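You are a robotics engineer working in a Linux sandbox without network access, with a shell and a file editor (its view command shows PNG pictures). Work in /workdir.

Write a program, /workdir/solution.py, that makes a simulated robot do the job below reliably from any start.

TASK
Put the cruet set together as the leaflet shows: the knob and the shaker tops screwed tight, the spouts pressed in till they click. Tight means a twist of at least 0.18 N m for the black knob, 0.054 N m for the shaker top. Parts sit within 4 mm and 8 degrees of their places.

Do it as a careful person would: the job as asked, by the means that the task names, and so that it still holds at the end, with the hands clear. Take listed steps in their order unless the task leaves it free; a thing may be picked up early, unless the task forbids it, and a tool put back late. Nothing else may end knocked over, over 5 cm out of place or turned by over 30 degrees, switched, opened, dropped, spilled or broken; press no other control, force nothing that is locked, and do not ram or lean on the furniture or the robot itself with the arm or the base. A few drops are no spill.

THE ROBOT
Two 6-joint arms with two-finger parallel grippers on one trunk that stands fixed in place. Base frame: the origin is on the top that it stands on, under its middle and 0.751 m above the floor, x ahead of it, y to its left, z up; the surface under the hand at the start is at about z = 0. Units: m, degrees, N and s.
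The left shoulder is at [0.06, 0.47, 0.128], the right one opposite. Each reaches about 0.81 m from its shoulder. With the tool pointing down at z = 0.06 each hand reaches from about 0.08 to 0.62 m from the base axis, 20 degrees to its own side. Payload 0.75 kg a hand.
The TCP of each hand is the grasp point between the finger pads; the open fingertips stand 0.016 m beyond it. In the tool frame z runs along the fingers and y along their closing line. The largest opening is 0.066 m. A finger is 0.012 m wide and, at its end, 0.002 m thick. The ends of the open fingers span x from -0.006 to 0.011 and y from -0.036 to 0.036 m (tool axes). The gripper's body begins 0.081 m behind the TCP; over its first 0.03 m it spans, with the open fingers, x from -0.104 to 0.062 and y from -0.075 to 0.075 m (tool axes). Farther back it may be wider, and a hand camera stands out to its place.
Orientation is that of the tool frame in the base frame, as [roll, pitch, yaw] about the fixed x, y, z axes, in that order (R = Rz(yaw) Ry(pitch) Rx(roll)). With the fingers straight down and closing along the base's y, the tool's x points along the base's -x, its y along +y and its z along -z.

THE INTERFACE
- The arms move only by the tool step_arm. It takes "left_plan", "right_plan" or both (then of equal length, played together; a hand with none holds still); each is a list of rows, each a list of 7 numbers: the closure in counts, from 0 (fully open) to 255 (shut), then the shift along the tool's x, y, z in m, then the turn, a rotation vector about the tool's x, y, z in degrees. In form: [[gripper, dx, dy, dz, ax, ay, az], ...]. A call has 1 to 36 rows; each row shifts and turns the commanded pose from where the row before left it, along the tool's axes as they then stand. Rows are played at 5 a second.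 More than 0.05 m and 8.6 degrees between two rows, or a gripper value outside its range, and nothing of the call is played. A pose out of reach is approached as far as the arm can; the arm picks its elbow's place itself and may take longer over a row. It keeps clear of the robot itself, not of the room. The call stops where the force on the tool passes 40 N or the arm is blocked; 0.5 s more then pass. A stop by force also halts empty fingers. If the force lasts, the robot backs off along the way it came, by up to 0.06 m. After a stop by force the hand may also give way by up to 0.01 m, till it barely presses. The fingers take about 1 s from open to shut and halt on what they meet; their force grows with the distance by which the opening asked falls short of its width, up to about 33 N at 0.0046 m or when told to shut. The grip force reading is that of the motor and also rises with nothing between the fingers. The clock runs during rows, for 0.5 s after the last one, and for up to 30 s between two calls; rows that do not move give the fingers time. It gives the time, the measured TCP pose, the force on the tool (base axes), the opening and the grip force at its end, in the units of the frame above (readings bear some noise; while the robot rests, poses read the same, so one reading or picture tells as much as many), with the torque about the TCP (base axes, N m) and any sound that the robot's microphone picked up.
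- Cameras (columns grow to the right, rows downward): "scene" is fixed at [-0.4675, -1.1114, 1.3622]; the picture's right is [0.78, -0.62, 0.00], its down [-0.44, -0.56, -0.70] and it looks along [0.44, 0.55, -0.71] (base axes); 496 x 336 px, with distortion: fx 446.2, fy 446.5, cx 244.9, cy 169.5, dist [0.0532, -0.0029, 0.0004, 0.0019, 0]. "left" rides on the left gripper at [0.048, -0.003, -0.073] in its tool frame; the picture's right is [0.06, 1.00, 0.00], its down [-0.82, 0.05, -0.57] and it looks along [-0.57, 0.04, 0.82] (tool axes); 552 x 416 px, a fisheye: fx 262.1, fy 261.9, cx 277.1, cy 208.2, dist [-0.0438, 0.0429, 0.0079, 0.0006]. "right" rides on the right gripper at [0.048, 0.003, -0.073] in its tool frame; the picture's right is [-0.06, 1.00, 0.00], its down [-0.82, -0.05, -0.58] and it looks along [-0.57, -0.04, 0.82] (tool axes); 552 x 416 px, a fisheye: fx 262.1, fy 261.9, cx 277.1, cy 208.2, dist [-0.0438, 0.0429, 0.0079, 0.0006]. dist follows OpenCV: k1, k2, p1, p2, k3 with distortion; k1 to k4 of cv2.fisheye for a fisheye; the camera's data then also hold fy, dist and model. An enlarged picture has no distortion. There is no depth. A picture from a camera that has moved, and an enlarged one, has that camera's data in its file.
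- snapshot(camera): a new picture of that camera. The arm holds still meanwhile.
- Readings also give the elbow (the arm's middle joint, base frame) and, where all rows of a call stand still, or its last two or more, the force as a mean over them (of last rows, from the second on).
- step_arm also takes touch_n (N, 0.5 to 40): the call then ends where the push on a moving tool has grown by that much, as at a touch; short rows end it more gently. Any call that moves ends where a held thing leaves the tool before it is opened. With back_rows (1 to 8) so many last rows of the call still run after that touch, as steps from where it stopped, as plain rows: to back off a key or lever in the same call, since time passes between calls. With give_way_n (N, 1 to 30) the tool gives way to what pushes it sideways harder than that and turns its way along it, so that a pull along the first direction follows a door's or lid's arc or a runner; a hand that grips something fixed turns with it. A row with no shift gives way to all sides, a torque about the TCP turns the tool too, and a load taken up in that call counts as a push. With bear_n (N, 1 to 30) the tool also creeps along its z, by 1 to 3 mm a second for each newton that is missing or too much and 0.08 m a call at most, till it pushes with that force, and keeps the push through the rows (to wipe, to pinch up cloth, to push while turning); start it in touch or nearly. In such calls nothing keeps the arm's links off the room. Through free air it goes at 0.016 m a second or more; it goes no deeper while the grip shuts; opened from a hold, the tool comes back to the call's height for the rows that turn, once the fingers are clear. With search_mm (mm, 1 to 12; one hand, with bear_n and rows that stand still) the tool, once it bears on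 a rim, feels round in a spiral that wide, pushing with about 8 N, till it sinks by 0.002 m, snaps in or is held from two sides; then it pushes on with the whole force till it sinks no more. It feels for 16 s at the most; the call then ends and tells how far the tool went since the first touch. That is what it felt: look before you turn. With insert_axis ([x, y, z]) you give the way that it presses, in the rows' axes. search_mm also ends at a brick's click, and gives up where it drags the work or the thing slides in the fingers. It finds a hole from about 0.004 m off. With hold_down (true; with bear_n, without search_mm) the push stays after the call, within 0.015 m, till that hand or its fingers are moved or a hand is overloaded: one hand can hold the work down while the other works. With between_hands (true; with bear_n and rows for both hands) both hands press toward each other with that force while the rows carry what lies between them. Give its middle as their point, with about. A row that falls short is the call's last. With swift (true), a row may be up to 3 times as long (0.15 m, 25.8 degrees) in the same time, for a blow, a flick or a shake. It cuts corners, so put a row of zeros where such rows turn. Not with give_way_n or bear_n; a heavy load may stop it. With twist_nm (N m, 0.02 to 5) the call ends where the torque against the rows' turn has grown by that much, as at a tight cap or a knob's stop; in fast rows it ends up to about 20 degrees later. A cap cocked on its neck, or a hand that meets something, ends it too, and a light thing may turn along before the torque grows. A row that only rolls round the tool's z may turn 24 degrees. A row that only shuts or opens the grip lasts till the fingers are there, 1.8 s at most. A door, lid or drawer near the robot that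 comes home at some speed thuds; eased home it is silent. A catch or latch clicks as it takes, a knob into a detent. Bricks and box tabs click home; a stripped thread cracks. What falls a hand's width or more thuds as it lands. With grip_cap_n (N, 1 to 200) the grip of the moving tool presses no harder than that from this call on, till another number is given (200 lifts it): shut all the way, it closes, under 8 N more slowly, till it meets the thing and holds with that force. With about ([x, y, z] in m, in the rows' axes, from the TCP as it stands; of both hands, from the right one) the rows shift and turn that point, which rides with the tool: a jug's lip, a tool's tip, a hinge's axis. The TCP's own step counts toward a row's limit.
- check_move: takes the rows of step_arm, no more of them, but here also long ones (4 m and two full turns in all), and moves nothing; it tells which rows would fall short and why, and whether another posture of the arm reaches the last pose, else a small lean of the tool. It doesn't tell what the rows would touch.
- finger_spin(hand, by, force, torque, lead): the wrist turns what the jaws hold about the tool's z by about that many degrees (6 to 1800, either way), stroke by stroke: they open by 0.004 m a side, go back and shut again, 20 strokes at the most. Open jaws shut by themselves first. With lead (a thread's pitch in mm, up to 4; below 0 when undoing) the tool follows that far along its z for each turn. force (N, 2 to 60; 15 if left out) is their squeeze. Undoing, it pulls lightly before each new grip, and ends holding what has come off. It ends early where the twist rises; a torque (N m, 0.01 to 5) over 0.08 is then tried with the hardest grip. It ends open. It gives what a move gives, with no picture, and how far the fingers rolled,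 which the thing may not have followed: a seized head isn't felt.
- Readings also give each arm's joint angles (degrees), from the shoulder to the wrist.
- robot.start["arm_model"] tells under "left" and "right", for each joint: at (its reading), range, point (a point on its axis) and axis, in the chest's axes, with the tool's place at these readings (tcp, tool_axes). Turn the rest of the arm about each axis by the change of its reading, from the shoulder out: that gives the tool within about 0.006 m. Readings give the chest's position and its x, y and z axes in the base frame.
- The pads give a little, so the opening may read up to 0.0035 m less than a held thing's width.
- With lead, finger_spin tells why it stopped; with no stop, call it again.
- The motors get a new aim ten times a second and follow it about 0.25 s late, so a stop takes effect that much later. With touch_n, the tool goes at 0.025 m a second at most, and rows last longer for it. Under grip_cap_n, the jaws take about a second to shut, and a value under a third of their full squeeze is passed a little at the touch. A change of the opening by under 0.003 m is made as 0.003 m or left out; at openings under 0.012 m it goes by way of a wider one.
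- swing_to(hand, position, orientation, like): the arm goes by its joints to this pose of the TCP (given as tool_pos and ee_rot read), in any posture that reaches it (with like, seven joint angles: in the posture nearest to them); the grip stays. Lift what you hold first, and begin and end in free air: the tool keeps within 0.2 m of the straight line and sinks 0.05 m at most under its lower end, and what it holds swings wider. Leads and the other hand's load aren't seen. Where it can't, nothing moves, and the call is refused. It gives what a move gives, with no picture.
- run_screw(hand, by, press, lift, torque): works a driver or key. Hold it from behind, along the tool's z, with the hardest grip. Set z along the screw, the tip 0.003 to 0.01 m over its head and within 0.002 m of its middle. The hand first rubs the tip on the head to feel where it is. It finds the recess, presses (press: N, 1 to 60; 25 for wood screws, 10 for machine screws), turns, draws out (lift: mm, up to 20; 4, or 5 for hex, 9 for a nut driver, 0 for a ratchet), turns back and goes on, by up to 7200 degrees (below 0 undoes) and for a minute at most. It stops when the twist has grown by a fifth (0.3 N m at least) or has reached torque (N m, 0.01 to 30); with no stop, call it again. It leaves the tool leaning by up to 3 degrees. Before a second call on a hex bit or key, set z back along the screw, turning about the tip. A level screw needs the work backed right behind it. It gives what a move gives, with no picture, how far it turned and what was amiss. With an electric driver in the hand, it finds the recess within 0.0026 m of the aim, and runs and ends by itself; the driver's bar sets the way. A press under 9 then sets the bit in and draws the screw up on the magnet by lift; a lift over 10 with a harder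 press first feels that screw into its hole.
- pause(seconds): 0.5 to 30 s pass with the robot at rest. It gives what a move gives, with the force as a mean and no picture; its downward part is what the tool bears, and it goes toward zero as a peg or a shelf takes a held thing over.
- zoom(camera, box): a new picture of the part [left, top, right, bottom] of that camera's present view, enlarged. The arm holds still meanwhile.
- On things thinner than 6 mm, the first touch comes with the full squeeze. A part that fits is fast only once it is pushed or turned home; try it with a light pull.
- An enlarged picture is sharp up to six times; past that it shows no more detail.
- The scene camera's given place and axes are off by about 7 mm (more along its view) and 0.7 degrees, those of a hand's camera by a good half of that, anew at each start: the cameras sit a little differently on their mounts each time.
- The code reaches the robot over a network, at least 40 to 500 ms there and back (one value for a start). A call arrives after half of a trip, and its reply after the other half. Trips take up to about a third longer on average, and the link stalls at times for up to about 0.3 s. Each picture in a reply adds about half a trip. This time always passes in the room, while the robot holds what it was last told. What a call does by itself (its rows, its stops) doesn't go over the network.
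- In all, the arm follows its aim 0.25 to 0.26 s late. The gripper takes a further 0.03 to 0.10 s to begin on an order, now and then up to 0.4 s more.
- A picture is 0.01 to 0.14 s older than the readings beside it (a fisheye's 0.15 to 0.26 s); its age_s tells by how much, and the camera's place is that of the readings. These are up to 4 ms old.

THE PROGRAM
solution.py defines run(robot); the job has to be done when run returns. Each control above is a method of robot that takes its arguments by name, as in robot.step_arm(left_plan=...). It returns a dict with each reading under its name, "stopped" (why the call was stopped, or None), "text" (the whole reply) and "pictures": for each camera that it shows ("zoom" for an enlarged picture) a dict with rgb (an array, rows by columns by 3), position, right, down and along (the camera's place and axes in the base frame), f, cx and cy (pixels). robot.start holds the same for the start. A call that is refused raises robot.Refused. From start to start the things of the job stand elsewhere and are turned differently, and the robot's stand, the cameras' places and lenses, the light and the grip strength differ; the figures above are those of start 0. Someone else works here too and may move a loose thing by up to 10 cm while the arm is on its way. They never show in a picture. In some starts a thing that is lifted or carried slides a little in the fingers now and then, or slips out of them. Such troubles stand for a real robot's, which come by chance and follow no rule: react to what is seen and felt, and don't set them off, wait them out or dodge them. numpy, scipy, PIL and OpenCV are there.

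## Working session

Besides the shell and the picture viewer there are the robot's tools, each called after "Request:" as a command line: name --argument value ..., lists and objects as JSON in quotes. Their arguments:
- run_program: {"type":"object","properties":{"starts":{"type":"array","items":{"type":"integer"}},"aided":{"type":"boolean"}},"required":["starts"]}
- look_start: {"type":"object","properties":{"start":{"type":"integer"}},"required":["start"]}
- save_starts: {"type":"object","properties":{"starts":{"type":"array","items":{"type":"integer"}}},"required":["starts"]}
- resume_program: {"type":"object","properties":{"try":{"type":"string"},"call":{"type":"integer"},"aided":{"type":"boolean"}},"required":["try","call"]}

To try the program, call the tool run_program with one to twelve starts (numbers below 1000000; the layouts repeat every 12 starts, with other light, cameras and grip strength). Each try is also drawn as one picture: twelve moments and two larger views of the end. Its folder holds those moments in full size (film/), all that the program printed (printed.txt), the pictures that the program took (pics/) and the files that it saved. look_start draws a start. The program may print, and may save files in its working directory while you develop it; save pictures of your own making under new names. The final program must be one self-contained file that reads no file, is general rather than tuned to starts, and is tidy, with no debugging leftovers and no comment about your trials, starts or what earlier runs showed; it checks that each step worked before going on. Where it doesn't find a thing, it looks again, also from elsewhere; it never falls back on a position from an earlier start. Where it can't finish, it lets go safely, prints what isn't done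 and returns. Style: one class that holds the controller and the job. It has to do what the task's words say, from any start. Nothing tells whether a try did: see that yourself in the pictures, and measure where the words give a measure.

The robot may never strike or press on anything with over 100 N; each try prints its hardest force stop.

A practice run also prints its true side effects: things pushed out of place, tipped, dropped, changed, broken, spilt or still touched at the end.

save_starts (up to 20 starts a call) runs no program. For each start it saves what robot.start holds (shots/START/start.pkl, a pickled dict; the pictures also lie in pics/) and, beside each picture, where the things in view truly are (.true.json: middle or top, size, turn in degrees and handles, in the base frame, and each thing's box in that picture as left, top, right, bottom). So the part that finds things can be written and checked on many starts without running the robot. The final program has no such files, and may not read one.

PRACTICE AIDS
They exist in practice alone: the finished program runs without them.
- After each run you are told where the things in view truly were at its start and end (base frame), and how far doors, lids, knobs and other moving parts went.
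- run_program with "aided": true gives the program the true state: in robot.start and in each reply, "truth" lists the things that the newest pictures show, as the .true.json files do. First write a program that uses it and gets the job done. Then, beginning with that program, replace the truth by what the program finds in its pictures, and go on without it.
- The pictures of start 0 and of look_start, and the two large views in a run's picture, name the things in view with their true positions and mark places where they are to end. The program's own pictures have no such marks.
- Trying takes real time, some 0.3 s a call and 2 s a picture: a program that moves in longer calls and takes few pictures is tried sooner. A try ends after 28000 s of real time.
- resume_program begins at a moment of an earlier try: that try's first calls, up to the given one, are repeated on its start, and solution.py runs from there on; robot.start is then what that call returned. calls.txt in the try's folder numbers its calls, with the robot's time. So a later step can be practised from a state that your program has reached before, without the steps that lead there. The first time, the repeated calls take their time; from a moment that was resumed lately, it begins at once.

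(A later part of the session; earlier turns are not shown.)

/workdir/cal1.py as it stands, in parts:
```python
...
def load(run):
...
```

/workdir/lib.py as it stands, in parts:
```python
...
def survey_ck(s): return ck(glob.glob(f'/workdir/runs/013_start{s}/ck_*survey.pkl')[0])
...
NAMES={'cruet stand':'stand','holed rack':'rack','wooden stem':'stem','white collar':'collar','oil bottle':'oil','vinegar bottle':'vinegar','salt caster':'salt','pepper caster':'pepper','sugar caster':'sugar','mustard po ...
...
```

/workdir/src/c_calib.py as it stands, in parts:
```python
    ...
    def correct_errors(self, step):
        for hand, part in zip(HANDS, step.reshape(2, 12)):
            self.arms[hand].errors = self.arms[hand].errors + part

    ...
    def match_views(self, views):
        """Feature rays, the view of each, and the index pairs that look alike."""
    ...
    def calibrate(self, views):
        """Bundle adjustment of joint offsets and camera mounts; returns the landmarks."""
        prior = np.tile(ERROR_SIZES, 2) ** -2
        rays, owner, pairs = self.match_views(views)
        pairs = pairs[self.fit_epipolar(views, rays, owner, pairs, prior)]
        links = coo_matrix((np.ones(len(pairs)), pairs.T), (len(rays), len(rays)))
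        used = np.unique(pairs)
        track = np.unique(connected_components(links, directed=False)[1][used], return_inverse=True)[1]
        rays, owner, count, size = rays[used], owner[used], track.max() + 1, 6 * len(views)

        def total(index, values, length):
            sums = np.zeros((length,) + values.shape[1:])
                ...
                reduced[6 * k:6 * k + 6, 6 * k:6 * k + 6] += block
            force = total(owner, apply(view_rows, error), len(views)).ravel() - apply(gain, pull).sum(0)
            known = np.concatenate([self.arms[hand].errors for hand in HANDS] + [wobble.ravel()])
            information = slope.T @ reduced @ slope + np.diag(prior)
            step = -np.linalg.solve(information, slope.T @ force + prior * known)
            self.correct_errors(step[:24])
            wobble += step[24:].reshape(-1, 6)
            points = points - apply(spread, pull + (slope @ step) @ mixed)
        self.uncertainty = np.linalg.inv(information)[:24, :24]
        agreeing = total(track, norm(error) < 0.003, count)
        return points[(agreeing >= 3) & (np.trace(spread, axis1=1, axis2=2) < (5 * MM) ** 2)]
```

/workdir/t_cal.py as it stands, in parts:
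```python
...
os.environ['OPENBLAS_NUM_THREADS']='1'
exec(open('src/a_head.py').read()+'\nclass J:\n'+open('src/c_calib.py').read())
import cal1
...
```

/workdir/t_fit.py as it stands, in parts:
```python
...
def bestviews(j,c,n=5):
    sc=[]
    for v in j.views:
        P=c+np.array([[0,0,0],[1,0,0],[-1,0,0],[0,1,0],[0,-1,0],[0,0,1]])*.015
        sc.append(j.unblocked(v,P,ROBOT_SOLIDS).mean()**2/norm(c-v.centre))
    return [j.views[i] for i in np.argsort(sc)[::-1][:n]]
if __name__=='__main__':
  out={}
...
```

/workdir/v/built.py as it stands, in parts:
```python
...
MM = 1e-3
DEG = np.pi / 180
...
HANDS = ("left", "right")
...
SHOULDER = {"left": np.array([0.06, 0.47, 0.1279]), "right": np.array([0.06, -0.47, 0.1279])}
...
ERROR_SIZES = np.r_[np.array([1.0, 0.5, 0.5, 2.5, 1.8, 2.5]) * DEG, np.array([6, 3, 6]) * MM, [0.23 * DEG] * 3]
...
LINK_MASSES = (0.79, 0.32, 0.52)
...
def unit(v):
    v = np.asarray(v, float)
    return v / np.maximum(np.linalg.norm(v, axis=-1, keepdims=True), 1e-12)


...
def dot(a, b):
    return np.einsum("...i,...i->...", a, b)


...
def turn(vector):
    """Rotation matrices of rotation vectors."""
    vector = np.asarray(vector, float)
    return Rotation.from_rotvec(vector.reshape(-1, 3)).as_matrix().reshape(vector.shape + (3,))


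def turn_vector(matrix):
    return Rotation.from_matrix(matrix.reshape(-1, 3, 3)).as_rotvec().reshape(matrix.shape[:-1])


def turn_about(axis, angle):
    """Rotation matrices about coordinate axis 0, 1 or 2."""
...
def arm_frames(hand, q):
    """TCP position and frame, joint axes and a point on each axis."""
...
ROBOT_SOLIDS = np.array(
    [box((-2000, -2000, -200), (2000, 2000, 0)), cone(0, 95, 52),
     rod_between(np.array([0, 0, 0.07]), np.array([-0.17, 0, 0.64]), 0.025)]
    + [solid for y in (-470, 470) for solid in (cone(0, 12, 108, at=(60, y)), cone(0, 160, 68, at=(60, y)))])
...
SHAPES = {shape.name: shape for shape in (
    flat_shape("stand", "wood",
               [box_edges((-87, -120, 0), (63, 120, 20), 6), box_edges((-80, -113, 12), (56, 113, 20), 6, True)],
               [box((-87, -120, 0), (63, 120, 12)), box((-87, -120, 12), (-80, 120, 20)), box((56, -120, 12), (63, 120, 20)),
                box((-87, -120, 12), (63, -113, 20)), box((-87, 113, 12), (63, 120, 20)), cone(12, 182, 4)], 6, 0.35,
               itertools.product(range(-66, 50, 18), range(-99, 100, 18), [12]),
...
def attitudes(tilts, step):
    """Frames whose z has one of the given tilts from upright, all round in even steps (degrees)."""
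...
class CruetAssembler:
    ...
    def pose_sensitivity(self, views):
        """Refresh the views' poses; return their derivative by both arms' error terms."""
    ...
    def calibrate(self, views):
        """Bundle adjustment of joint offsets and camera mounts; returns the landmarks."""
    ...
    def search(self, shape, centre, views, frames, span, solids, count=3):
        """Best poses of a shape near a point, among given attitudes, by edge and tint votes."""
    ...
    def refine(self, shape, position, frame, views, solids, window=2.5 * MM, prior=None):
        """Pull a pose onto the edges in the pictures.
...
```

```bash
cd /workdir && cat > t_cal2.py <<'EOF'
from t_fit import *
def recal(j):
    for h in HANDS: j.arms[h].errors=np.zeros(12)
    j.pose_sensitivity(j.views)
    j.marks=j.calibrate(j.views)
def errs(j,names=('stand','rack','stem','oil','vinegar','salt','pepper','sugar','knob','pot','liner','collar')):
    E=[]
    for n,L in j.truth.items():
      for t in L:
        sh=SHAPES[NAMES[n]]; c=np.array(t['centre'])
        if sh.name not in names or t['tilt']!=0: continue
        V=bestviews(j,c)
        if not sh.turned:
            F=turn_about(2,(t['yaw']+90)*DEG); P=[(c-F@sh.middle,F)]
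        else: P=j.search(sh,c,V,attitudes([0],12),.008,ROBOT_SOLIDS,2)
        f=max((j.refine(sh,p,F,V,ROBOT_SOLIDS) for p,F in P),key=lambda f:f.support)
        E.append((sh.name,c,f.position+f.frame@sh.middle-c,f.support))
    return E
def report(E):
    for nm,sel in (('L',lambda c:c[1]>.1),('R',lambda c:c[1]<-.1),('M',lambda c:abs(c[1])<=.1)):
        e=np.array([x[2] for x in E if sel(x[1])])*1e3
        if len(e): print('  ',nm,np.median(e,0),'+-',np.median(abs(e-np.median(e,0)),0),end='')
    print()
if __name__=='__main__':
  for s in map(int,sys.argv[1:]):
    j=survey_ck(s); old={h:j.arms[h].errors.copy() for h in HANDS}
    print(s,'old',end='');report(errs(j)); recal(j); print(s,'new',end='');report(errs(j))
    for h in HANDS: y=j.arms[h].errors; print('     ',np.degrees(y[:6]),y[6:9]*1e3,np.degrees(y[9:]),len(j.marks))
EOF
(timeout 500 python3 t_cal2.py 0 1 2 3 4 5 > v/a.txt &  timeout 500 python3 t_cal2.py 6 7 8 9 10 11 > v/b.txt; wait; cat v/a.txt v/b.txt)
```

```text
0 old   L [-2.21 -0.97  0.03] +- [0.41 0.05 0.98]   R [-2.15  0.34 -0.18] +- [0.14 0.3  0.83]   M [-1.62 -1.29  0.58] +- [0. 0. 0.]
0 new   L [-2.22 -0.97  0.25] +- [0.4  0.08 0.94]   R [-2.12  0.35 -0.04] +- [0.12 0.32 0.79]   M [-1.62 -1.25  0.67] +- [0. 0. 0.]
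      [ 0.69 -0.12  0.17 -1.57  0.67 -2.17] [-10.98  -0.5    9.81] [ 0.25 -0.1  -0.09] 265
      [-0.21 -0.51  0.17  0.54  0.86  0.83] [-1.57  4.15 -4.77] [-0.14 -0.01 -0.02] 265
1 old   L [1.27 2.2  1.12] +- [0.27 0.41 0.9 ]   R [ 5.22  2.35 -0.19] +- [0.57 0.52 1.38]   M [0.85 0.05 0.54] +- [0. 0. 0.]
1 new   L [1.32 2.08 1.08] +- [0.22 0.29 0.89]   R [ 5.14  2.37 -0.19] +- [0.58 0.5  1.36]   M [ 0.79 -0.    0.52] +- [0. 0. 0.]
      [ 0.35 -0.15 -0.16  0.29  0.39 -2.66] [ 0.27 -1.85 -4.12] [-0.02  0.02 -0.01] 226
      [ 0.79  0.11 -0.4  -0.94 -1.35 -0.12] [-9.17 -1.02  8.2 ] [-0.41  0.22  0.15] 226
2 old   L [-1.62  2.57 -1.42] +- [0.34 0.22 0.77]   R [0.67 1.38 0.57] +- [0.51 1.02 1.52]   M [-0.24  2.44  1.58] +- [0. 0. 0.]
2 new   L [-1.66  2.49 -1.51] +- [0.45 0.28 0.76]   R [0.65 1.32 0.67] +- [0.54 1.   1.63]   M [-0.25  2.37  1.64] +- [0. 0. 0.]
      [-0.64  0.21  0.01  3.03  0.8  -2.04] [-1.4   0.83 -1.92] [-0.24 -0.3  -0.24] 225
      [ 0.62 -0.06 -0.04 -0.75 -0.63 -4.55] [ 4.35 -2.01 -4.14] [ 0.03 -0.3  -0.25] 225
3 old   L [0.3  3.54 1.31] +- [1.09 0.27 0.73]   R [8.86 5.25 1.12] +- [0.76 0.1  0.61]   M [ 0.09 -0.4  -2.11] +- [0. 0. 0.]
3 new   L [0.32 3.52 1.3 ] +- [1.09 0.26 0.76]   R [9.32 5.24 0.84] +- [0.89 0.05 0.62]   M [ 0.1  -0.44 -2.12] +- [0. 0. 0.]
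      [ 1.48 -0.29 -0.04 -1.26  1.28  0.63] [1.3  1.54 2.61] [0.1  0.22 0.15] 291
      [ 0.61 -0.26  0.06  0.88 -3.48 -4.92] [-2.49  1.14  2.1 ] [-0.46  0.46  0.27] 291
4 old   L [-4.56  1.15 -0.53] +- [0.35 0.14 0.71]   R [-2.7  -0.37  0.82] +- [0.15 0.41 0.79]   M [-3.15  0.91 -0.3 ] +- [0. 0. 0.]
4 new   L [-4.59  1.18 -0.53] +- [0.35 0.14 0.75]   R [-2.71 -0.34  0.92] +- [0.15 0.42 0.76]   M [-3.2   0.88 -0.67] +- [0. 0. 0.]
      [-0.37  0.27 -0.34  1.78  2.13  0.22] [-4.17  1.41  2.12] [0.14 0.42 0.29] 283
      [ 0.49  0.2  -0.05 -1.04  0.64 -1.68] [-6.15  2.13  4.4 ] [0.18 0.07 0.02] 283
5 old   L [ 3.53  1.28 -0.65] +- [0.31 0.03 0.86]   R [ 6.04  0.3  -0.41] +- [0.4  0.4  0.46]   M [-0.31 -0.06  0.87] +- [0. 0. 0.]
5 new   L [ 3.34  1.33 -0.97] +- [0.26 0.05 0.74]   R [ 6.05  0.43 -0.47] +- [0.24 0.44 0.49]   M [-0.5   0.01  0.69] +- [0. 0. 0.]
      [ 0.24  0.19 -0.7  -0.06  0.43  4.58] [-3.37  3.45  8.65] [-0.22  0.01  0.04] 199
      [ 0.17  0.13 -0.07 -0.11 -1.94 -0.42] [-4.97  2.12 -0.53] [-0.3   0.12  0.07] 199
6 old   L [ 6.75 -2.13  0.75] +- [0.67 0.39 0.32]   R [ 2.19 -2.91  0.99] +- [0.68 0.4  0.91]   M [ 0.48 -0.98 -1.5 ] +- [0. 0. 0.]
6 new   L [ 6.75 -2.15  0.74] +- [0.66 0.37 0.33]   R [ 2.19 -2.94  0.95] +- [0.67 0.4  0.91]   M [ 0.5  -1.   -1.41] +- [0. 0. 0.]
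      [-0.4  -0.23 -0.05  0.01 -2.11 -4.33] [2.76 2.34 1.12] [-0.12 -0.22 -0.21] 316
      [-0.26 -0.08 -0.19 -0.65  0.25 -1.8 ] [ 3.77  1.93 -1.56] [ 0.02  0.04 -0.01] 316
7 old   L [ 0.82  5.56 -0.33] +- [1.93 0.35 0.72]   R [6.   7.82 0.97] +- [1.05 0.49 0.73]   M [ 1.59  1.58 -0.16] +- [0. 0. 0.]
7 new   L [ 0.55  5.64 -0.46] +- [1.81 0.33 0.72]   R [6.18 7.98 0.83] +- [1.45 0.31 0.84]   M [ 1.46  1.35 -0.4 ] +- [0. 0. 0.]
      [ 0.61  0.46 -0.2   1.86  1.23  1.32] [-1.44  0.5  -0.86] [ 0.01 -0.28 -0.19] 258
      [-0.72  0.32 -0.34  5.02 -3.41 -1.5 ] [ 1.92 -1.62 -0.05] [-0.07  0.   -0.  ] 258
8 old   L [ 1.89  1.24 -1.4 ] +- [0.18 0.2  1.34]   R [ 1.    1.64 -1.71] +- [0.27 0.38 1.11]   M [ 1.61  1.34 -0.6 ] +- [0. 0. 0.]
8 new   L [ 1.81  1.26 -1.37] +- [0.19 0.2  1.33]   R [ 0.87  1.66 -1.66] +- [0.25 0.34 1.26]   M [ 1.5   1.36 -0.56] +- [0. 0. 0.]
      [-0.56  0.47 -0.1   1.74 -0.62  0.33] [-6.8   1.3   3.78] [-0.18 -0.17 -0.12] 292
      [-0.85  0.3  -0.32  2.57  0.3  -2.57] [ 4.6  -4.   -9.71] [-0.07  0.07  0.05] 292
9 old   L [ 4.31  0.98 -0.72] +- [0.34 0.11 0.43]   R [ 2.38 -3.4  -1.6 ] +- [0.45 0.45 0.3 ]   M [2.14 0.32 0.79] +- [0. 0. 0.]
9 new   L [ 4.31  1.05 -0.76] +- [0.35 0.1  0.39]   R [ 2.41 -3.44 -1.6 ] +- [0.4  0.48 0.34]   M [2.13 0.35 0.8 ] +- [0. 0. 0.]
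      [-2.28  0.31 -0.47  5.85 -1.01  1.43] [-2.27  0.24 -0.81] [0.02 0.04 0.04] 371
      [ 0.31  0.28 -0.34 -1.94  0.38 -1.54] [ 1.08 -0.15  0.52] [ 0.09 -0.18 -0.14] 371
10 old   L [-5.84  3.81 -1.15] +- [2.43 0.61 1.  ]   R [-2.03  3.73 -0.66] +- [0.75 1.05 0.77]   M [-0.84  0.21  0.22] +- [0. 0. 0.]
10 new   L [-6.    3.84 -1.97] +- [2.39 0.17 0.97]   R [-1.92  2.72 -1.63] +- [0.83 0.18 0.91]   M [-0.1  -0.61  0.09] +- [0. 0. 0.]
      [ 0.27  0.35  0.03  1.75  2.96 -0.23] [-2.41 -0.12  9.51] [ 0.09 -0.1  -0.07] 228
      [ 0.92 -0.1   0.02 -0.24 -0.33  3.27] [ 0.8  -1.    1.81] [-0.17  0.1   0.11] 228
11 old   L [ 6.14  1.95 -1.02] +- [0.05 0.08 0.41]   R [ 5.02 -0.86  0.95] +- [0.27 0.59 1.12]   M [2.55 0.07 0.22] +- [0. 0. 0.]
11 new   L [ 6.15  1.95 -1.18] +- [0.06 0.09 0.44]   R [ 5.03 -0.89  0.92] +- [0.23 0.6  0.87]   M [2.63 0.09 0.24] +- [0. 0. 0.]
      [-0.93  0.29 -0.41  3.2  -1.3  -2.73] [ 6.45 -2.64 -3.99] [-0.35 -0.   -0.01] 314
      [ 1.33  0.02 -0.28 -3.37 -1.31 -0.97] [-8.39 -1.53  5.08] [0.44 0.07 0.05] 314
```

```bash
cd /workdir && cat cal1.py | head -60; ls runs runs/007_start1 | head -60; python3 - <<'EOF'
from lib import *
for s in (0,1,3,6):
    st=pickle.load(open(f'shots/{s}/start.pkl','rb'))
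    am=st['arm_model']
    print(s,{k:v for k,v in st.items() if 'chest' in k})
    for h in HANDS: print(h,[j['point'] for j in am[h]['joints']][:2] if 'joints' in am[h] else am[h])
EOF
```

```text
import pickle,sys,time,cv2
from kin import *
from cam import *
from scipy.optimize import least_squares
np.set_printoptions(precision=2,suppress=True,linewidth=170)
MOUNT={'left':(np.array([.04832,-.00273,-.07425]),None),'right':(np.array([.04762,.00252,-.07251]),None)}
def load(run):
    log=pickle.load(open(f'runs/{run}/log.pkl','rb')); L=[l for l in log[1:] if l[1]!='scene' and l[2].get('model')=='fisheye']
    V=[]
    mount={}
    for h in('left','right'):
        m=[];t=[]
        for l in L:
            if l[1]!=h: continue
            Rt=Rot.from_euler('xyz',l[3][h+'_ee_rot'],degrees=True).as_matrix(); m.append(Rt.T@Rcam(l[2])); t.append(Rt.T@(l[2]['position']-l[3][h+'_tool_pos']))
        mount[h]=(np.mean(t,0),Rot.from_matrix(m).mean().as_matrix())
        print(h,np.round(mount[h][0]*1e3,2),np.round(Rot.from_matrix(mount[h][1]).as_rotvec(degrees=True)*100)/100)
    for l in L:
        h=l[1]; q0=qread(h,l[3])
        def f(q):
            p,Rt=fk(h,q); return np.r_[(p+Rt@mount[h][0]-l[2]['position'])/1e-4,Rot.from_matrix((Rt@mount[h][1]).T@Rcam(l[2])).as_rotvec()/3e-4,(q-q0)/1e-3]
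        V.append(dict(h=h,q=least_squares(f,q0).x,p=l[2]))
    return V,mount
def feats(p):
    g=cv2.cvtColor(p['rgb'],cv2.COLOR_RGB2GRAY); g=(np.sqrt(g/255.)*255).astype(np.uint8)
    k,d=cv2.SIFT_create(1500,contrastThreshold=0.015,enable_precise_upscale=True).detectAndCompute(g,None)
    d=np.sqrt(d/(d.sum(1,keepdims=True)+1e-9)); uv=np.array([a.pt for a in k])
    b=rays(p,uv); ok=b[:,2]>0.35
    return uv[ok],b[ok],d[ok]
def pose(v,x,mount):
    y=x[:12] if v['h']=='left' else x[12:]
    p,R=fk(v['h'],v['q']+y[:6]); m=mount[v['h']]
    return p+R@(m[0]+y[6:9]),R@m[1]@Rot.from_rotvec(y[9:12]).as_matrix()
def calib(V,mount):
    F=[v.setdefault('f',None) or v.update(f=feats(v['p'])) or v['f'] for v in V]
    P=[pose(v,np.zeros(24),mount) for v in V]; M=[]
    for i in range(len(V)):
        for j in range(i):
            s=F[i][2]@F[j][2].T; b=s.argmax(1); a=np.arange(len(b))
            top=s[a,b]; mut=s.argmax(0)[b]==a; s[a,b]=0
            ok=mut&((1-top)<0.6*(1-s.max(1)))&(np.linalg.norm(F[i][0]-F[j][0][b],axis=1)>6)
            a,b=a[ok],b[ok]
            if len(a)<12 or np.linalg.norm(P[i][0]-P[j][0])<0.03: continue
            x1=F[i][1][a];x2=F[j][1][b]
            E,m=cv2.findEssentialMat(x1[:,:2]/x1[:,2:],x2[:,:2]/x2[:,2:],np.eye(3),cv2.RANSAC,0.999,0.005)
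            if m is None or m.sum()<12: continue
            m=m.ravel()>0
            M.append(np.c_[np.full(m.sum(),i),np.full(m.sum(),j),x1[m],x2[m]])
    M=np.vstack(M); I=M[:,0].astype(int);Jx=M[:,1].astype(int)
    sig=np.tile(np.r_[np.radians([1.5]*6),[.008]*3,np.radians([.35]*3)],2)
    def epi(x):
        P=[pose(v,x,mount) for v in V]; C=np.array([p[0] for p in P]);R=np.array([p[1] for p in P])
        a=np.einsum('nij,nj->ni',R[I],M[:,2:5]);b=np.einsum('nij,nj->ni',R[Jx],M[:,5:8]);t=C[Jx]-C[I]
        na=np.cross(t,a);nb=np.cross(t,b)
        return (na*b).sum(1)/np.sqrt((na**2).sum(1)+(nb**2).sum(1))
    x=np.zeros(24)
    for sc in [.1,.05,.03,.015,.008,.004,.002,.002,.0015,.0015,.0015]:
        e=epi(x); Jm=np.array([(epi(x+sig*1e-4*np.eye(24)[k])-e)/1e-4 for k in range(24)]).T
        w=1/(1+(e/sc)**2)**2/(sc*2)**2
        H=Jm.T@(Jm*w[:,None])+np.eye(24)
runs:
002_start1
003_start0
004_start0
005_start0
006_start0
007_start0
007_start1
007_start5
008_start5
009_start0
010_start0
011_start0
011_start6
012_start0
013_start0
013_start1
013_start10
013_start11
013_start2
013_start3
013_start4
013_start5
013_start6
013_start7
013_start8
013_start9

runs/007_start1:
calls.txt
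film
film.png
log.pkl
out.txt
pics
printed.txt
solution.py
0 {'chest position': [0.0, 0.0, 0.1279], 'chest axes': [[1.0, 0.0, 0.0], [0.0, 1.0, 0.0], [0.0, 0.0, 1.0]]}
left {'at': [62.47, 33.79, 0.0, 32.84, 0.12, 114.36, 62.11], 'range': [[-175.0, 175.0], [-104.0, 70.0], [0.0, 0.0], [2.0, 178.0], [-175.0, 175.0], [-105.0, 126.0], [-175.0, 175.0]], 'point': [[0.06, 0.47, -0.048], [0.06, 0.47, 0.0], [0.06, 0.47, 0.0], [0.16, 0.2782, 0.2163], [0.2448, 0.1154, 0.2956], [0.2873, 0.034, 0.3353], [0.2863, 0.0355, 0.2305]], 'axis': [[0.0, 0.0, -1.0], [0.8868, 0.4622, 0.0], [0.0, 0.0, 0.0], [0.8868, 0.4622, 0.0], [-0.4243, 0.814, -0.3967], [0.8872, 0.4614, -0.002], [0.0097, -0.0144, 0.9999]], 'slides': [False, False, False, False, False, False, False], 'tcp': [0.2854, 0.0368, 0.1356], 'tool_axes': [[-0.9999, 0.0063, 0.009], [0.0064, 0.9999, 0.0143], [-0.0089, 0.0144, -0.9999]]}
right {'at': [36.71, -7.82, 0.0, 80.31, -0.06, 108.35, 36.56], 'range': [[-175.0, 175.0], [-104.0, 70.0], [0.0, 0.0], [2.0, 178.0], [-175.0, 175.0], [-105.0, 126.0], [-175.0, 175.0]], 'point': [[0.06, -0.47, -0.048], [0.06, -0.47, 0.0], [0.06, -0.47, 0.0], [0.0746, -0.4591, 0.3053], [0.2275, -0.3451, 0.3655], [0.3039, -0.2881, 0.3956], [0.3028, -0.2891, 0.2909]], 'axis': [[0.0, 0.0, 1.0], [-0.5977, 0.8017, 0.0], [0.0, 0.0, 0.0], [-0.5977, 0.8017, 0.0], [0.7646, 0.57, 0.3008], [-0.5975, 0.8019, -0.001], [-0.0111, -0.0096, -0.9999]], 'slides': [False, False, False, False, False, False, False], 'tcp': [0.3018, -0.29, 0.1959], 'tool_axes': [[-0.9999, -0.0013, 0.0103], [-0.0014, 1.0, -0.0096], [-0.0103, -0.0096, -0.9999]]}
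1 {'chest position': [0.0002, 0.0, 0.1278], 'chest axes': [[1.0, -0.0002, 0.0], [0.0002, 1.0, 0.0], [0.0, 0.0, 1.0]]}
left {'at': [63.61, 36.51, 0.0, 38.06, 0.01, 106.42, 63.14], 'range': [[-175.0, 175.0], [-104.0, 70.0], [0.0, 0.0], [2.0, 178.0], [-175.0, 175.0], [-105.0, 126.0], [-175.0, 175.0]], 'point': [[0.06, 0.47, -0.048], [0.06, 0.47, 0.0], [0.06, 0.47, 0.0], [0.1606, 0.2672, 0.2057], [0.2463, 0.0945, 0.2589], [0.2891, 0.0082, 0.2855], [0.2883, 0.0098, 0.1808]], 'axis': [[0.0, 0.0, -1.0], [0.8958, 0.4444, 0.0], [0.0, 0.0, 0.0], [0.8958, 0.4444, 0.0], [-0.4284, 0.8635, -0.266], [0.8958, 0.4444, -0.0001], [0.0078, -0.0155, 0.9998]], 'slides': [False, False, False, False, False, False, False], 'tcp': [0.2876, 0.0113, 0.0858], 'tool_axes': [[-0.9999, 0.0074, 0.0071], [0.0075, 0.9999, 0.0155], [-0.007, 0.0155, -0.9999]]}
right {'at': [37.64, -5.72, 0.0, 91.5, 0.03, 95.07, 37.5], 'range': [[-175.0, 175.0], [-104.0, 70.0], [0.0, 0.0], [2.0, 178.0], [-175.0, 175.0], [-105.0, 126.0], [-175.0, 175.0]], 'point': [[0.06, -0.47, -0.048], [0.06, -0.47, 0.0], [0.06, -0.47, 0.0], [0.0832, -0.4521, 0.3045], [0.2412, -0.3303, 0.3192], [0.3201, -0.2693, 0.3266], [0.3189, -0.2703, 0.2218]], 'axis': [[0.0, 0.0, 1.0], [-0.6108, 0.7918, 0.0], [0.0, 0.0, 0.0], [-0.6108, 0.7918, 0.0], [0.7897, 0.6091, 0.0736], [-0.6108, 0.7918, 0.0005], [-0.012, -0.0086, -0.9999]], 'slides': [False, False, False, False, False, False, False], 'tcp': [0.3178, -0.2711, 0.1268], 'tool_axes': [[-0.9999, -0.0017, 0.0112], [-0.0017, 1.0, -0.0086], [-0.0112, -0.0086, -0.9999]]}
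3 {'chest position': [0.0001, -0.0, 0.1282], 'chest axes': [[1.0, -0.0002, 0.0], [0.0002, 1.0, 0.0], [0.0, 0.0, 1.0]]}
left {'at': [55.99, 39.09, 0.0, 33.49, 0.02, 108.48, 55.62], 'range': [[-175.0, 175.0], [-104.0, 70.0], [0.0, 0.0], [2.0, 178.0], [-175.0, 175.0], [-105.0, 126.0], [-175.0, 175.0]], 'point': [[0.06, 0.47, -0.048], [0.06, 0.47, 0.0], [0.06, 0.47, 0.0], [0.1916, 0.2749, 0.1953], [0.2984, 0.1167, 0.2552], [0.3517, 0.0376, 0.2851], [0.3506, 0.0392, 0.1804]], 'axis': [[0.0, 0.0, -1.0], [0.829, 0.5593, 0.0], [0.0, 0.0, 0.0], [0.829, 0.5593, 0.0], [-0.5336, 0.791, -0.2993], [0.829, 0.5592, -0.0003], [0.0106, -0.0152, 0.9998]], 'slides': [False, False, False, False, False, False, False], 'tcp': [0.3497, 0.0406, 0.0854], 'tool_axes': [[-0.9999, 0.0057, 0.0099], [0.0058, 0.9999, 0.0151], [-0.0098, 0.0152, -0.9998]]}
right {'at': [11.43, -6.25, 0.0, 84.41, -0.17, 102.65, 11.43], 'range': [[-175.0, 175.0], [-104.0, 70.0], [0.0, 0.0], [2.0, 178.0], [-175.0, 175.0], [-105.0, 126.0], [-175.0, 175.0]], 'point': [[0.06, -0.47, -0.048], [0.06, -0.47, 0.0], [0.06, -0.47, 0.0], [0.086, -0.4647, 0.3047], [0.2779, -0.426, 0.3458], [0.3738, -0.4066, 0.3663], [0.3724, -0.4072, 0.2616]], 'axis': [[0.0, 0.0, 1.0], [-0.1982, 0.9802, 0.0], [0.0, 0.0, 0.0], [-0.1982, 0.9802, 0.0], [0.9593, 0.194, 0.2053], [-0.1976, 0.9803, -0.003], [-0.0132, -0.0057, -0.9999]], 'slides': [False, False, False, False, False, False, False], 'tcp': [0.3712, -0.4077, 0.1666], 'tool_axes': [[-0.9999, 0.0015, 0.0124], [0.0014, 1.0, -0.0057], [-0.0124, -0.0057, -0.9999]]}
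6 {'chest position': [0.0002, -0.0001, 0.1281], 'chest axes': [[1.0, -0.0002, 0.0], [0.0002, 1.0, 0.0], [0.0, 0.0, 1.0]]}
left {'at': [63.68, 37.63, 0.0, 36.29, -0.02, 107.08, 63.4], 'range': [[-175.0, 175.0], [-104.0, 70.0], [0.0, 0.0], [2.0, 178.0], [-175.0, 175.0], [-105.0, 126.0], [-175.0, 175.0]], 'point': [[0.06, 0.47, -0.048], [0.06, 0.47, 0.0], [0.06, 0.47, 0.0], [0.1621, 0.2636, 0.2013], [0.2474, 0.0913, 0.2567], [0.29, 0.0052, 0.2844], [0.2892, 0.0069, 0.1797]], 'axis': [[0.0, 0.0, -1.0], [0.8963, 0.4435, 0.0], [0.0, 0.0, 0.0], [0.8963, 0.4435, 0.0], [-0.4261, 0.8612, -0.2771], [0.8963, 0.4435, 0.0003], [0.0075, -0.0157, 0.9998]], 'slides': [False, False, False, False, False, False, False], 'tcp': [0.2885, 0.0084, 0.0847], 'tool_axes': [[-1.0, 0.0039, 0.0067], [0.004, 0.9999, 0.0157], [-0.0067, 0.0157, -0.9999]]}
right {'at': [30.43, -5.74, 0.0, 80.85, -0.06, 105.72, 30.23], 'range': [[-175.0, 175.0], [-104.0, 70.0], [0.0, 0.0], [2.0, 178.0], [-175.0, 175.0], [-105.0, 126.0], [-175.0, 175.0]], 'point': [[0.06, -0.47, -0.048], [0.06, -0.47, 0.0], [0.06, -0.47, 0.0], [0.0852, -0.4552, 0.3045], [0.2519, -0.3573, 0.3559], [0.3352, -0.3083, 0.3816], [0.3339, -0.3092, 0.2768]], 'axis': [[0.0, 0.0, 1.0], [-0.5065, 0.8622, 0.0], [0.0, 0.0, 0.0], [-0.5065, 0.8622, 0.0], [0.8333, 0.4895, 0.2569], [-0.5063, 0.8623, -0.0009], [-0.0121, -0.0082, -0.9999]], 'slides': [False, False, False, False, False, False, False], 'tcp': [0.3329, -0.31, 0.1818], 'tool_axes': [[-0.9999, -0.0025, 0.0113], [-0.0026, 1.0, -0.0082], [-0.0113, -0.0082, -0.9999]]}
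```

```bash
cd /workdir && cat > t_cal3.py <<'EOF'
from t_cal2 import *
import cal1
def views007(j,s):
    V,mount=cal1.load('007_start%d'%s); out=[]
    for v in V:
        p=v['p']; w=Record(hand=v['h'],reading=v['q'],rgb=p['rgb'],size=(552,416),dist=np.r_[p['dist'][::-1],1],focal=np.array([p['f'],p['fy']]),middle=np.array([p['cx'],p['cy']]),postures={v['h']:(v['q'],.066)})
        out.append(w)
    return out
if __name__=='__main__':
  for s in map(int,sys.argv[1:]):
    j=survey_ck(s); recal(j)
    sv=j.views
    for h in HANDS: y=j.arms[h].errors; print('  18 ',np.degrees(y[:6]),y[6:9]*1e3,np.degrees(y[9:]),len(j.marks))
    sd=np.sqrt(np.diag(j.uncertainty)); print('  sd',np.degrees(sd[:6]),sd[6:9]*1e3,np.degrees(sd[9:12]))
    report(errs(j))
    j.views=views007(j,s); recal(j)
    for h in HANDS: y=j.arms[h].errors; print('  48 ',np.degrees(y[:6]),y[6:9]*1e3,np.degrees(y[9:]),len(j.marks))
    sd=np.sqrt(np.diag(j.uncertainty)); print('  sd',np.degrees(sd[:6]),sd[6:9]*1e3,np.degrees(sd[9:12]))
    report(errs(j))
    j.views=sv; j.pose_sensitivity(sv); report(errs(j))
EOF
(timeout 500 python3 t_cal3.py 0 1 > v/a.txt &  timeout 500 python3 t_cal3.py 5 > v/b.txt; wait; cat v/a.txt v/b.txt)
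```

```text
  18  [ 0.69 -0.12  0.17 -1.57  0.67 -2.17] [-10.98  -0.5    9.81] [ 0.25 -0.1  -0.09] 265
  18  [-0.21 -0.51  0.17  0.54  0.86  0.83] [-1.57  4.15 -4.77] [-0.14 -0.01 -0.02] 265
  sd [0.05 0.08 0.09 0.04 0.06 0.23] [0.19 0.23 0.32] [0.03 0.13 0.19]
   L [-2.22 -0.97  0.25] +- [0.4  0.08 0.94]   R [-2.12  0.35 -0.04] +- [0.12 0.32 0.79]   M [-1.62 -1.25  0.67] +- [0. 0. 0.]
left [ 48.41  -2.72 -74.25] [-28.08 -26.42  83.62]
right [ 47.67   2.52 -72.42] [-26.9  -28.51  90.19]
  48  [ 0.64 -0.25  0.13 -1.53  0.71 -2.03] [-10.54  -0.48  11.65] [ 0.19 -0.05 -0.05] 1128
  48  [-0.42 -0.57  0.15  0.58  1.01  0.55] [-0.78  3.95 -4.29] [-0.21  0.01 -0.01] 1128
  sd [0.03 0.05 0.06 0.02 0.04 0.23] [0.12 0.18 0.31] [0.02 0.13 0.19]
   L [-1.61  1.45 -3.54] +- [0.21 1.85 1.71]   R [-2.03 -0.36 -0.32] +- [0.01 0.17 1.2 ]   M [-1.88 -1.31  0.53] +- [0. 0. 0.]
   L [-1.61 -0.79 -1.28] +- [0.14 0.2  0.82]   R [-1.71 -1.24  1.51] +- [0.01 0.36 0.53]   M [-1.63 -2.44 -0.39] +- [0. 0. 0.]
  18  [ 0.35 -0.15 -0.16  0.29  0.39 -2.66] [ 0.27 -1.85 -4.12] [-0.02  0.02 -0.01] 226
  18  [ 0.79  0.11 -0.4  -0.94 -1.35 -0.12] [-9.17 -1.02  8.2 ] [-0.41  0.22  0.15] 226
  sd [0.05 0.08 0.09 0.04 0.06 0.23] [0.22 0.28 0.33] [0.03 0.13 0.19]
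   L [1.32 2.08 1.08] +- [0.22 0.29 0.89]   R [ 5.14  2.37 -0.19] +- [0.58 0.5  1.36]   M [ 0.79 -0.    0.52] +- [0. 0. 0.]
left [ 48.48  -2.7  -74.31] [-28.04 -26.42  83.69]
right [ 47.54   2.56 -72.39] [-26.92 -28.53  90.22]
  48  [ 0.31 -0.05 -0.37  0.27  0.48 -2.7 ] [ 0.25 -2.18 -3.93] [-0.04  0.03  0.01] 1175
  48  [ 0.76 -0.12 -0.1  -0.93 -1.5  -0.17] [-8.85 -1.42  8.47] [-0.48  0.26  0.18] 1175
  sd [0.03 0.06 0.06 0.02 0.03 0.23] [0.11 0.22 0.3 ] [0.02 0.13 0.19]
   L [ 1.54  2.4  -0.16] +- [0.54 1.48 1.57]   R [ 5.26  2.   -0.62] +- [0.54 0.32 0.73]   M [-0.36  2.55  1.04] +- [0. 0. 0.]
   L [1.85 1.51 1.2 ] +- [0.71 0.42 0.62]   R [ 4.8   2.03 -0.99] +- [0.85 0.75 1.27]   M [1.8  0.58 1.12] +- [0. 0. 0.]
  18  [ 0.24  0.19 -0.7  -0.06  0.43  4.58] [-3.37  3.45  8.65] [-0.22  0.01  0.04] 199
  18  [ 0.17  0.13 -0.07 -0.11 -1.94 -0.42] [-4.97  2.12 -0.53] [-0.3   0.12  0.07] 199
  sd [0.05 0.08 0.1  0.04 0.06 0.23] [0.24 0.28 0.37] [0.04 0.13 0.19]
   L [ 3.34  1.33 -0.97] +- [0.26 0.05 0.74]   R [ 6.05  0.43 -0.47] +- [0.24 0.44 0.49]   M [-0.5   0.01  0.69] +- [0. 0. 0.]
left [ 48.42  -2.76 -74.33] [-28.01 -26.47  83.64]
right [ 47.65   2.49 -72.43] [-26.9  -28.48  90.25]
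  48  [ 0.24  0.18 -0.84 -0.2   0.56  4.51] [-3.9   3.43  7.74] [-0.15 -0.08 -0.03] 1035
  48  [ 0.35 -0.21  0.25 -0.15 -2.11 -0.3 ] [-4.61  2.1   0.75] [-0.35  0.15  0.09] 1035
  sd [0.03 0.06 0.06 0.02 0.04 0.23] [0.12 0.2  0.3 ] [0.02 0.13 0.19]
   L [2.49 1.9  0.08] +- [0.03 0.63 0.55]   R [ 5.35  0.95 -1.05] +- [0.38 0.19 0.62]   M [0.95 0.14 0.49] +- [0. 0. 0.]
   L [2.11 0.16 1.12] +- [0.11 0.41 0.81]   R [ 5.06  0.73 -1.19] +- [0.17 0.66 0.62]   M [1.56 0.06 2.24] +- [0. 0. 0.]
```

```bash
cd /workdir && cat > t_cal4.py <<'EOF'
from t_cal3 import *
import inspect,textwrap
src=open('src/c_calib.py').read()
def torque(hand,q):
    position, frame, axes, points = arm_frames(hand, q)
    centres = (points[2], points[3], points[3] + 0.1 * frame[:, 2])
    return sum(-9.81 * mass * np.cross(axes, centre - points)[:, 2] * (np.arange(6) < c) for mass, centre, c in zip(LINK_MASSES, centres, (2, 3, 6)))
EXTRA=['bx','by','bz','tx','ty','f2','f3','f4','f5','L1','L2','s4','s5','g1','g2','g3','g4','g5','g6']
SIG=np.r_[[4*MM]*3,[.3*DEG]*2,.15*DEG,.25*DEG,1.5*DEG,1.5*DEG,2*MM,2*MM,.3*DEG,.3*DEG,[.01]*6]
UN=np.r_[[MM]*3,[DEG]*6,MM,MM,DEG,DEG,[.01]*6]
def campose(hand,reading,e,mount):
    x=e[12:]; t=torque(hand,reading)
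    q=reading*(1+x[13:19])+e[:6]+np.r_[0,x[5:9]*t[1:5],0]+np.r_[0,0,0,x[11]*np.tanh(t[3]/.05),x[12]*np.tanh(t[4]/.05),0]
    p,F,_,pts=arm_frames(hand,q)
    p=p+unit(pts[2]-pts[1])*x[9]+unit(pts[3]-pts[2])*x[10]
    T=turn([x[3],x[4],0]); p=SHOULDER[hand]+T@(p-SHOULDER[hand])+x[:3]; F=T@F
    return p+F@(mount[0]+e[6:9]),F@mount[1]@turn(e[9:12])
N=12+len(EXTRA)
ns=dict(globals()); code='class G(CruetAssembler):\n'+src.replace('24',str(2*N)).replace('reshape(2, 12)','reshape(2, %d)'%N).replace('np.tile(ERROR_SIZES, 2)','np.tile(self.sizes, 2)').replace("        self.uncertainty =","        self.wobble=wobble; self.cost=(np.log(1+dot(error,error)/.002**2)).sum()\n        self.uncertainty =").replace('rays, owner, pairs = self.match_views(views)','rays, owner, pairs = self.matched')
exec(code,ns); G=ns['G']
G.camera_pose=lambda s,h,r: campose(h,r,s.arms[h].errors,s.arms[h].mount)
def sens(s,views):
    S=np.zeros((len(views),6,2*N))
    for b,v in zip(S,views):
        a=s.arms[v.hand]; v.centre,v.frame=c,F=campose(v.hand,v.reading,a.errors,a.mount)
        for k in range(N):
            if s.sizes[k]<1e-7: continue
            c2,F2=campose(v.hand,v.reading,a.errors+1e-6*np.eye(N)[k],a.mount)
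            b[:,k+N*(v.hand=='right')]=np.r_[c2-c,turn_vector(F2@F.T)]/1e-6
    return S
G.pose_sensitivity=sens
def gcal(j,on):
    j.__class__=G; j.sizes=np.r_[ERROR_SIZES,np.where([e in on for e in EXTRA],SIG,1e-8)]
    for h in HANDS: j.arms[h].errors=np.zeros(N)
    j.pose_sensitivity(j.views)
    if not hasattr(j,'matched'): j.matched=j.match_views(j.views)
    j.marks=j.calibrate(j.views)
    w=j.wobble; print('   wob mm %.3f deg %.4f cost %.1f'%(np.sqrt((w[:,:3]**2).mean())/MM,np.sqrt((w[:,3:]**2).mean())/DEG,j.cost),len(j.marks))
    sd=np.sqrt(np.diag(j.uncertainty)).reshape(2,N)
    for h,d in zip(HANDS,sd):
        y=j.arms[h].errors; print('     ',np.degrees(y[:6]),y[6:9]*1e3,' '.join('%s %.2f(%.2f)'%(e,y[12+k]/UN[k],d[12+k]/UN[k]) for k,e in enumerate(EXTRA) if e in on))
if __name__=='__main__':
  for s in map(int,sys.argv[1:]):
    j=survey_ck(s); j.views=views007(j,s); print('start',s)
    for on in ([],EXTRA[:5],EXTRA[:3]+EXTRA[5:9],EXTRA): gcal(j,on)
EOF
(timeout 550 python3 t_cal4.py 0 1 > v/a.txt &  timeout 550 python3 t_cal4.py 5 > v/b.txt; wait; cat v/a.txt v/b.txt)
```

```text
left [ 48.41  -2.72 -74.25] [-28.08 -26.42  83.62]
right [ 47.67   2.52 -72.42] [-26.9  -28.51  90.19]
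start 0
   wob mm 0.211 deg 0.0418 cost 26359.3 1128
      [ 0.64 -0.25  0.13 -1.53  0.71 -2.03] [-10.54  -0.48  11.65] 
      [-0.42 -0.57  0.15  0.58  1.01  0.55] [-0.78  3.95 -4.29] 
   wob mm 0.163 deg 0.0298 cost 26451.4 1155
      [ 0.51  0.13  0.01 -1.63  0.8  -2.12] [-11.04  -0.6    9.83] bx 0.31(3.71) by 1.24(2.79) bz -1.86(0.89) tx -0.17(0.09) ty -0.01(0.08)
      [-0.19 -0.87  0.03  0.47  1.08  0.71] [-0.61  4.18 -5.59] bx -0.31(3.68) by -1.23(2.79) bz -1.44(0.74) tx -0.01(0.06) ty 0.87(0.07)
   wob mm 0.167 deg 0.0360 cost 26862.8 1140
      [ 0.54 -0.58 -0.14 -1.56  0.89 -2.13] [-10.86  -0.62   9.15] bx 0.28(3.71) by 0.90(2.79) bz -6.74(0.88) f2 0.02(0.01) f3 0.08(0.07) f4 -0.36(0.18) f5 -0.50(0.26)
      [-0.25 -0.4   0.23  0.56  1.06  0.64] [-0.99  4.23 -4.53] bx -0.29(3.68) by -0.89(2.79) bz -1.60(0.78) f2 -0.01(0.01) f3 -0.09(0.10) f4 0.78(0.21) f5 0.30(0.30)
   wob mm 0.144 deg 0.0264 cost 26417.8 1179
      [ 0.56 -0.08 -0.29 -1.62  0.97 -2.11] [-11.32  -0.55   9.49] bx 0.42(3.71) by 0.31(3.10) bz -2.79(1.18) tx -0.14(0.10) ty -0.02(0.08) f2 -0.04(0.04) f3 0.15(0.11) f4 -0.18(0.99) f5 -0.08(0.44) L1 -1.10(1.02) L2 0.27(0.95) s4 0.00(0.05) s5 -0.08(0.08) g1 0.07(0.16) g2 0.67(0.33) g3 0.07(0.17) g4 -0.19(0.69) g5 -0.05(0.20) g6 -0.08(0.02)
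      [-0.13 -0.65  0.21  0.48  0.94  0.71] [-0.84  4.19 -5.31] bx -0.42(3.68) by -0.30(3.09) bz -0.72(1.07) tx 0.02(0.07) ty 0.85(0.07) f2 -0.05(0.05) f3 -0.07(0.13) f4 0.15(0.90) f5 -0.47(0.92) L1 -0.97(0.98) L2 -0.40(0.93) s4 -0.01(0.06) s5 0.06(0.07) g1 -0.13(0.09) g2 0.34(0.43) g3 0.02(0.18) g4 -0.14(0.65) g5 0.06(0.19) g6 -0.04(0.03)
left [ 48.48  -2.7  -74.31] [-28.04 -26.42  83.69]
right [ 47.54   2.56 -72.39] [-26.92 -28.53  90.22]
start 1
   wob mm 0.127 deg 0.0174 cost 23479.0 1175
      [ 0.31 -0.05 -0.37  0.27  0.48 -2.7 ] [ 0.25 -2.18 -3.93] 
      [ 0.76 -0.12 -0.1  -0.93 -1.5  -0.17] [-8.85 -1.42  8.47] 
   wob mm 0.112 deg 0.0152 cost 22853.4 1174
      [ 0.23 -0.22 -0.34  0.33  0.52 -2.65] [ 0.16 -2.19 -4.43] bx 0.80(3.63) by -0.63(2.79) bz -0.83(0.84) tx 0.04(0.13) ty 0.45(0.09)
      [ 0.61 -0.16 -0.18 -0.93 -1.37 -0.19] [-8.93 -1.42  7.37] bx -0.79(3.60) by 0.63(2.79) bz -1.30(0.77) tx -0.02(0.07) ty 0.35(0.07)
   wob mm 0.115 deg 0.0165 cost 23062.2 1179
      [ 0.22 -0.07 -0.39  0.28  0.54 -2.68] [ 0.16 -2.19 -4.53] bx 0.80(3.65) by -0.56(2.79) bz -1.43(0.79) f2 -0.00(0.01) f3 -0.00(0.06) f4 -0.14(0.20) f5 0.02(0.18)
      [ 0.61 -0.21 -0.26 -0.92 -1.37 -0.19] [-8.95 -1.42  6.79] bx -0.80(3.61) by 0.55(2.79) bz -3.07(0.80) f2 0.00(0.01) f3 0.04(0.10) f4 -0.23(0.20) f5 -0.41(0.31)
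   wob mm 0.099 deg 0.0134 cost 23362.3 1169
      [ 0.17 -0.2  -0.22  0.35  0.57 -2.66] [ 0.12 -2.17 -4.7 ] bx 0.74(3.65) by -1.12(3.10) bz -0.61(1.17) tx 0.04(0.14) ty 0.46(0.09) f2 -0.01(0.05) f3 0.01(0.10) f4 -0.09(0.77) f5 -0.15(0.43) L1 -0.93(1.07) L2 -0.28(0.96) s4 0.02(0.07) s5 0.00(0.05) g1 -0.11(0.25) g2 -0.02(0.36) g3 -0.12(0.19) g4 0.18(0.30) g5 -0.12(0.18) g6 -0.00(0.02)
      [ 0.61 -0.3  -0.09 -0.94 -1.03 -0.18] [-9.   -1.44  6.74] bx -0.73(3.62) by 1.12(3.08) bz -2.78(1.11) tx -0.05(0.07) ty 0.35(0.07) f2 -0.01(0.05) f3 0.04(0.13) f4 -0.47(0.89) f5 -0.39(1.02) L1 -0.05(1.01) L2 0.57(0.96) s4 -0.00(0.05) s5 -0.02(0.07) g1 0.06(0.09) g2 0.06(0.42) g3 -0.17(0.18) g4 -0.16(0.65) g5 -0.27(0.19) g6 -0.01(0.03)
left [ 48.42  -2.76 -74.33] [-28.01 -26.47  83.64]
right [ 47.65   2.49 -72.43] [-26.9  -28.48  90.25]
start 5
   wob mm 0.159 deg 0.0395 cost 20294.5 1035
      [ 0.24  0.18 -0.84 -0.2   0.56  4.51] [-3.9   3.43  7.74] 
      [ 0.35 -0.21  0.25 -0.15 -2.11 -0.3 ] [-4.61  2.1   0.75] 
   wob mm 0.140 deg 0.0296 cost 19824.1 1054
      [ 0.19 -0.26 -0.77 -0.01  0.55  4.59] [-3.99  3.43  7.37] bx 0.39(3.66) by -0.33(2.79) bz -2.57(0.81) tx -0.04(0.13) ty 0.64(0.08)
      [ 0.21  0.23  0.19 -0.08 -2.07 -0.35] [-5.    2.14 -0.21] bx -0.38(3.62) by 0.34(2.79) bz -0.21(0.73) tx 0.07(0.06) ty -0.23(0.06)
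   wob mm 0.149 deg 0.0385 cost 19815.7 1044
      [ 0.2  -0.12 -0.69 -0.2   0.6   4.53] [-3.96  3.42  7.78] bx 0.47(3.68) by -0.45(2.80) bz -0.85(0.81) f2 0.03(0.01) f3 -0.02(0.07) f4 0.27(0.20) f5 0.12(0.18)
      [ 0.29 -0.25  0.47 -0.16 -2.08 -0.31] [-4.74  2.09 -1.23] bx -0.47(3.64) by 0.45(2.80) bz -2.40(0.78) f2 -0.00(0.01) f3 -0.10(0.10) f4 -0.75(0.21) f5 -0.34(0.29)
   wob mm 0.127 deg 0.0273 cost 19051.1 1058
      [ 0.21 -0.56 -0.37 -0.02  0.65  4.57] [-4.14  3.4   7.3 ] bx 0.49(3.68) by -1.15(3.10) bz -2.94(1.14) tx -0.10(0.14) ty 0.61(0.09) f2 0.06(0.05) f3 -0.06(0.10) f4 -0.18(0.84) f5 0.04(0.39) L1 -0.75(1.07) L2 -0.64(0.96) s4 0.03(0.06) s5 -0.02(0.05) g1 -0.00(0.25) g2 -0.36(0.35) g3 -0.16(0.19) g4 -0.02(0.33) g5 -0.15(0.17) g6 -0.01(0.02)
      [ 0.29  0.24  0.53 -0.09 -1.6  -0.34] [-5.17  2.09 -0.93] bx -0.49(3.64) by 1.15(3.08) bz -1.92(1.07) tx 0.06(0.06) ty -0.24(0.06) f2 -0.05(0.05) f3 -0.03(0.12) f4 -0.31(0.90) f5 -0.47(0.79) L1 -0.24(1.00) L2 0.60(0.96) s4 -0.02(0.06) s5 -0.02(0.06) g1 -0.07(0.09) g2 0.25(0.42) g3 -0.25(0.18) g4 -0.18(0.64) g5 -0.42(0.19) g6 -0.04(0.02)
```

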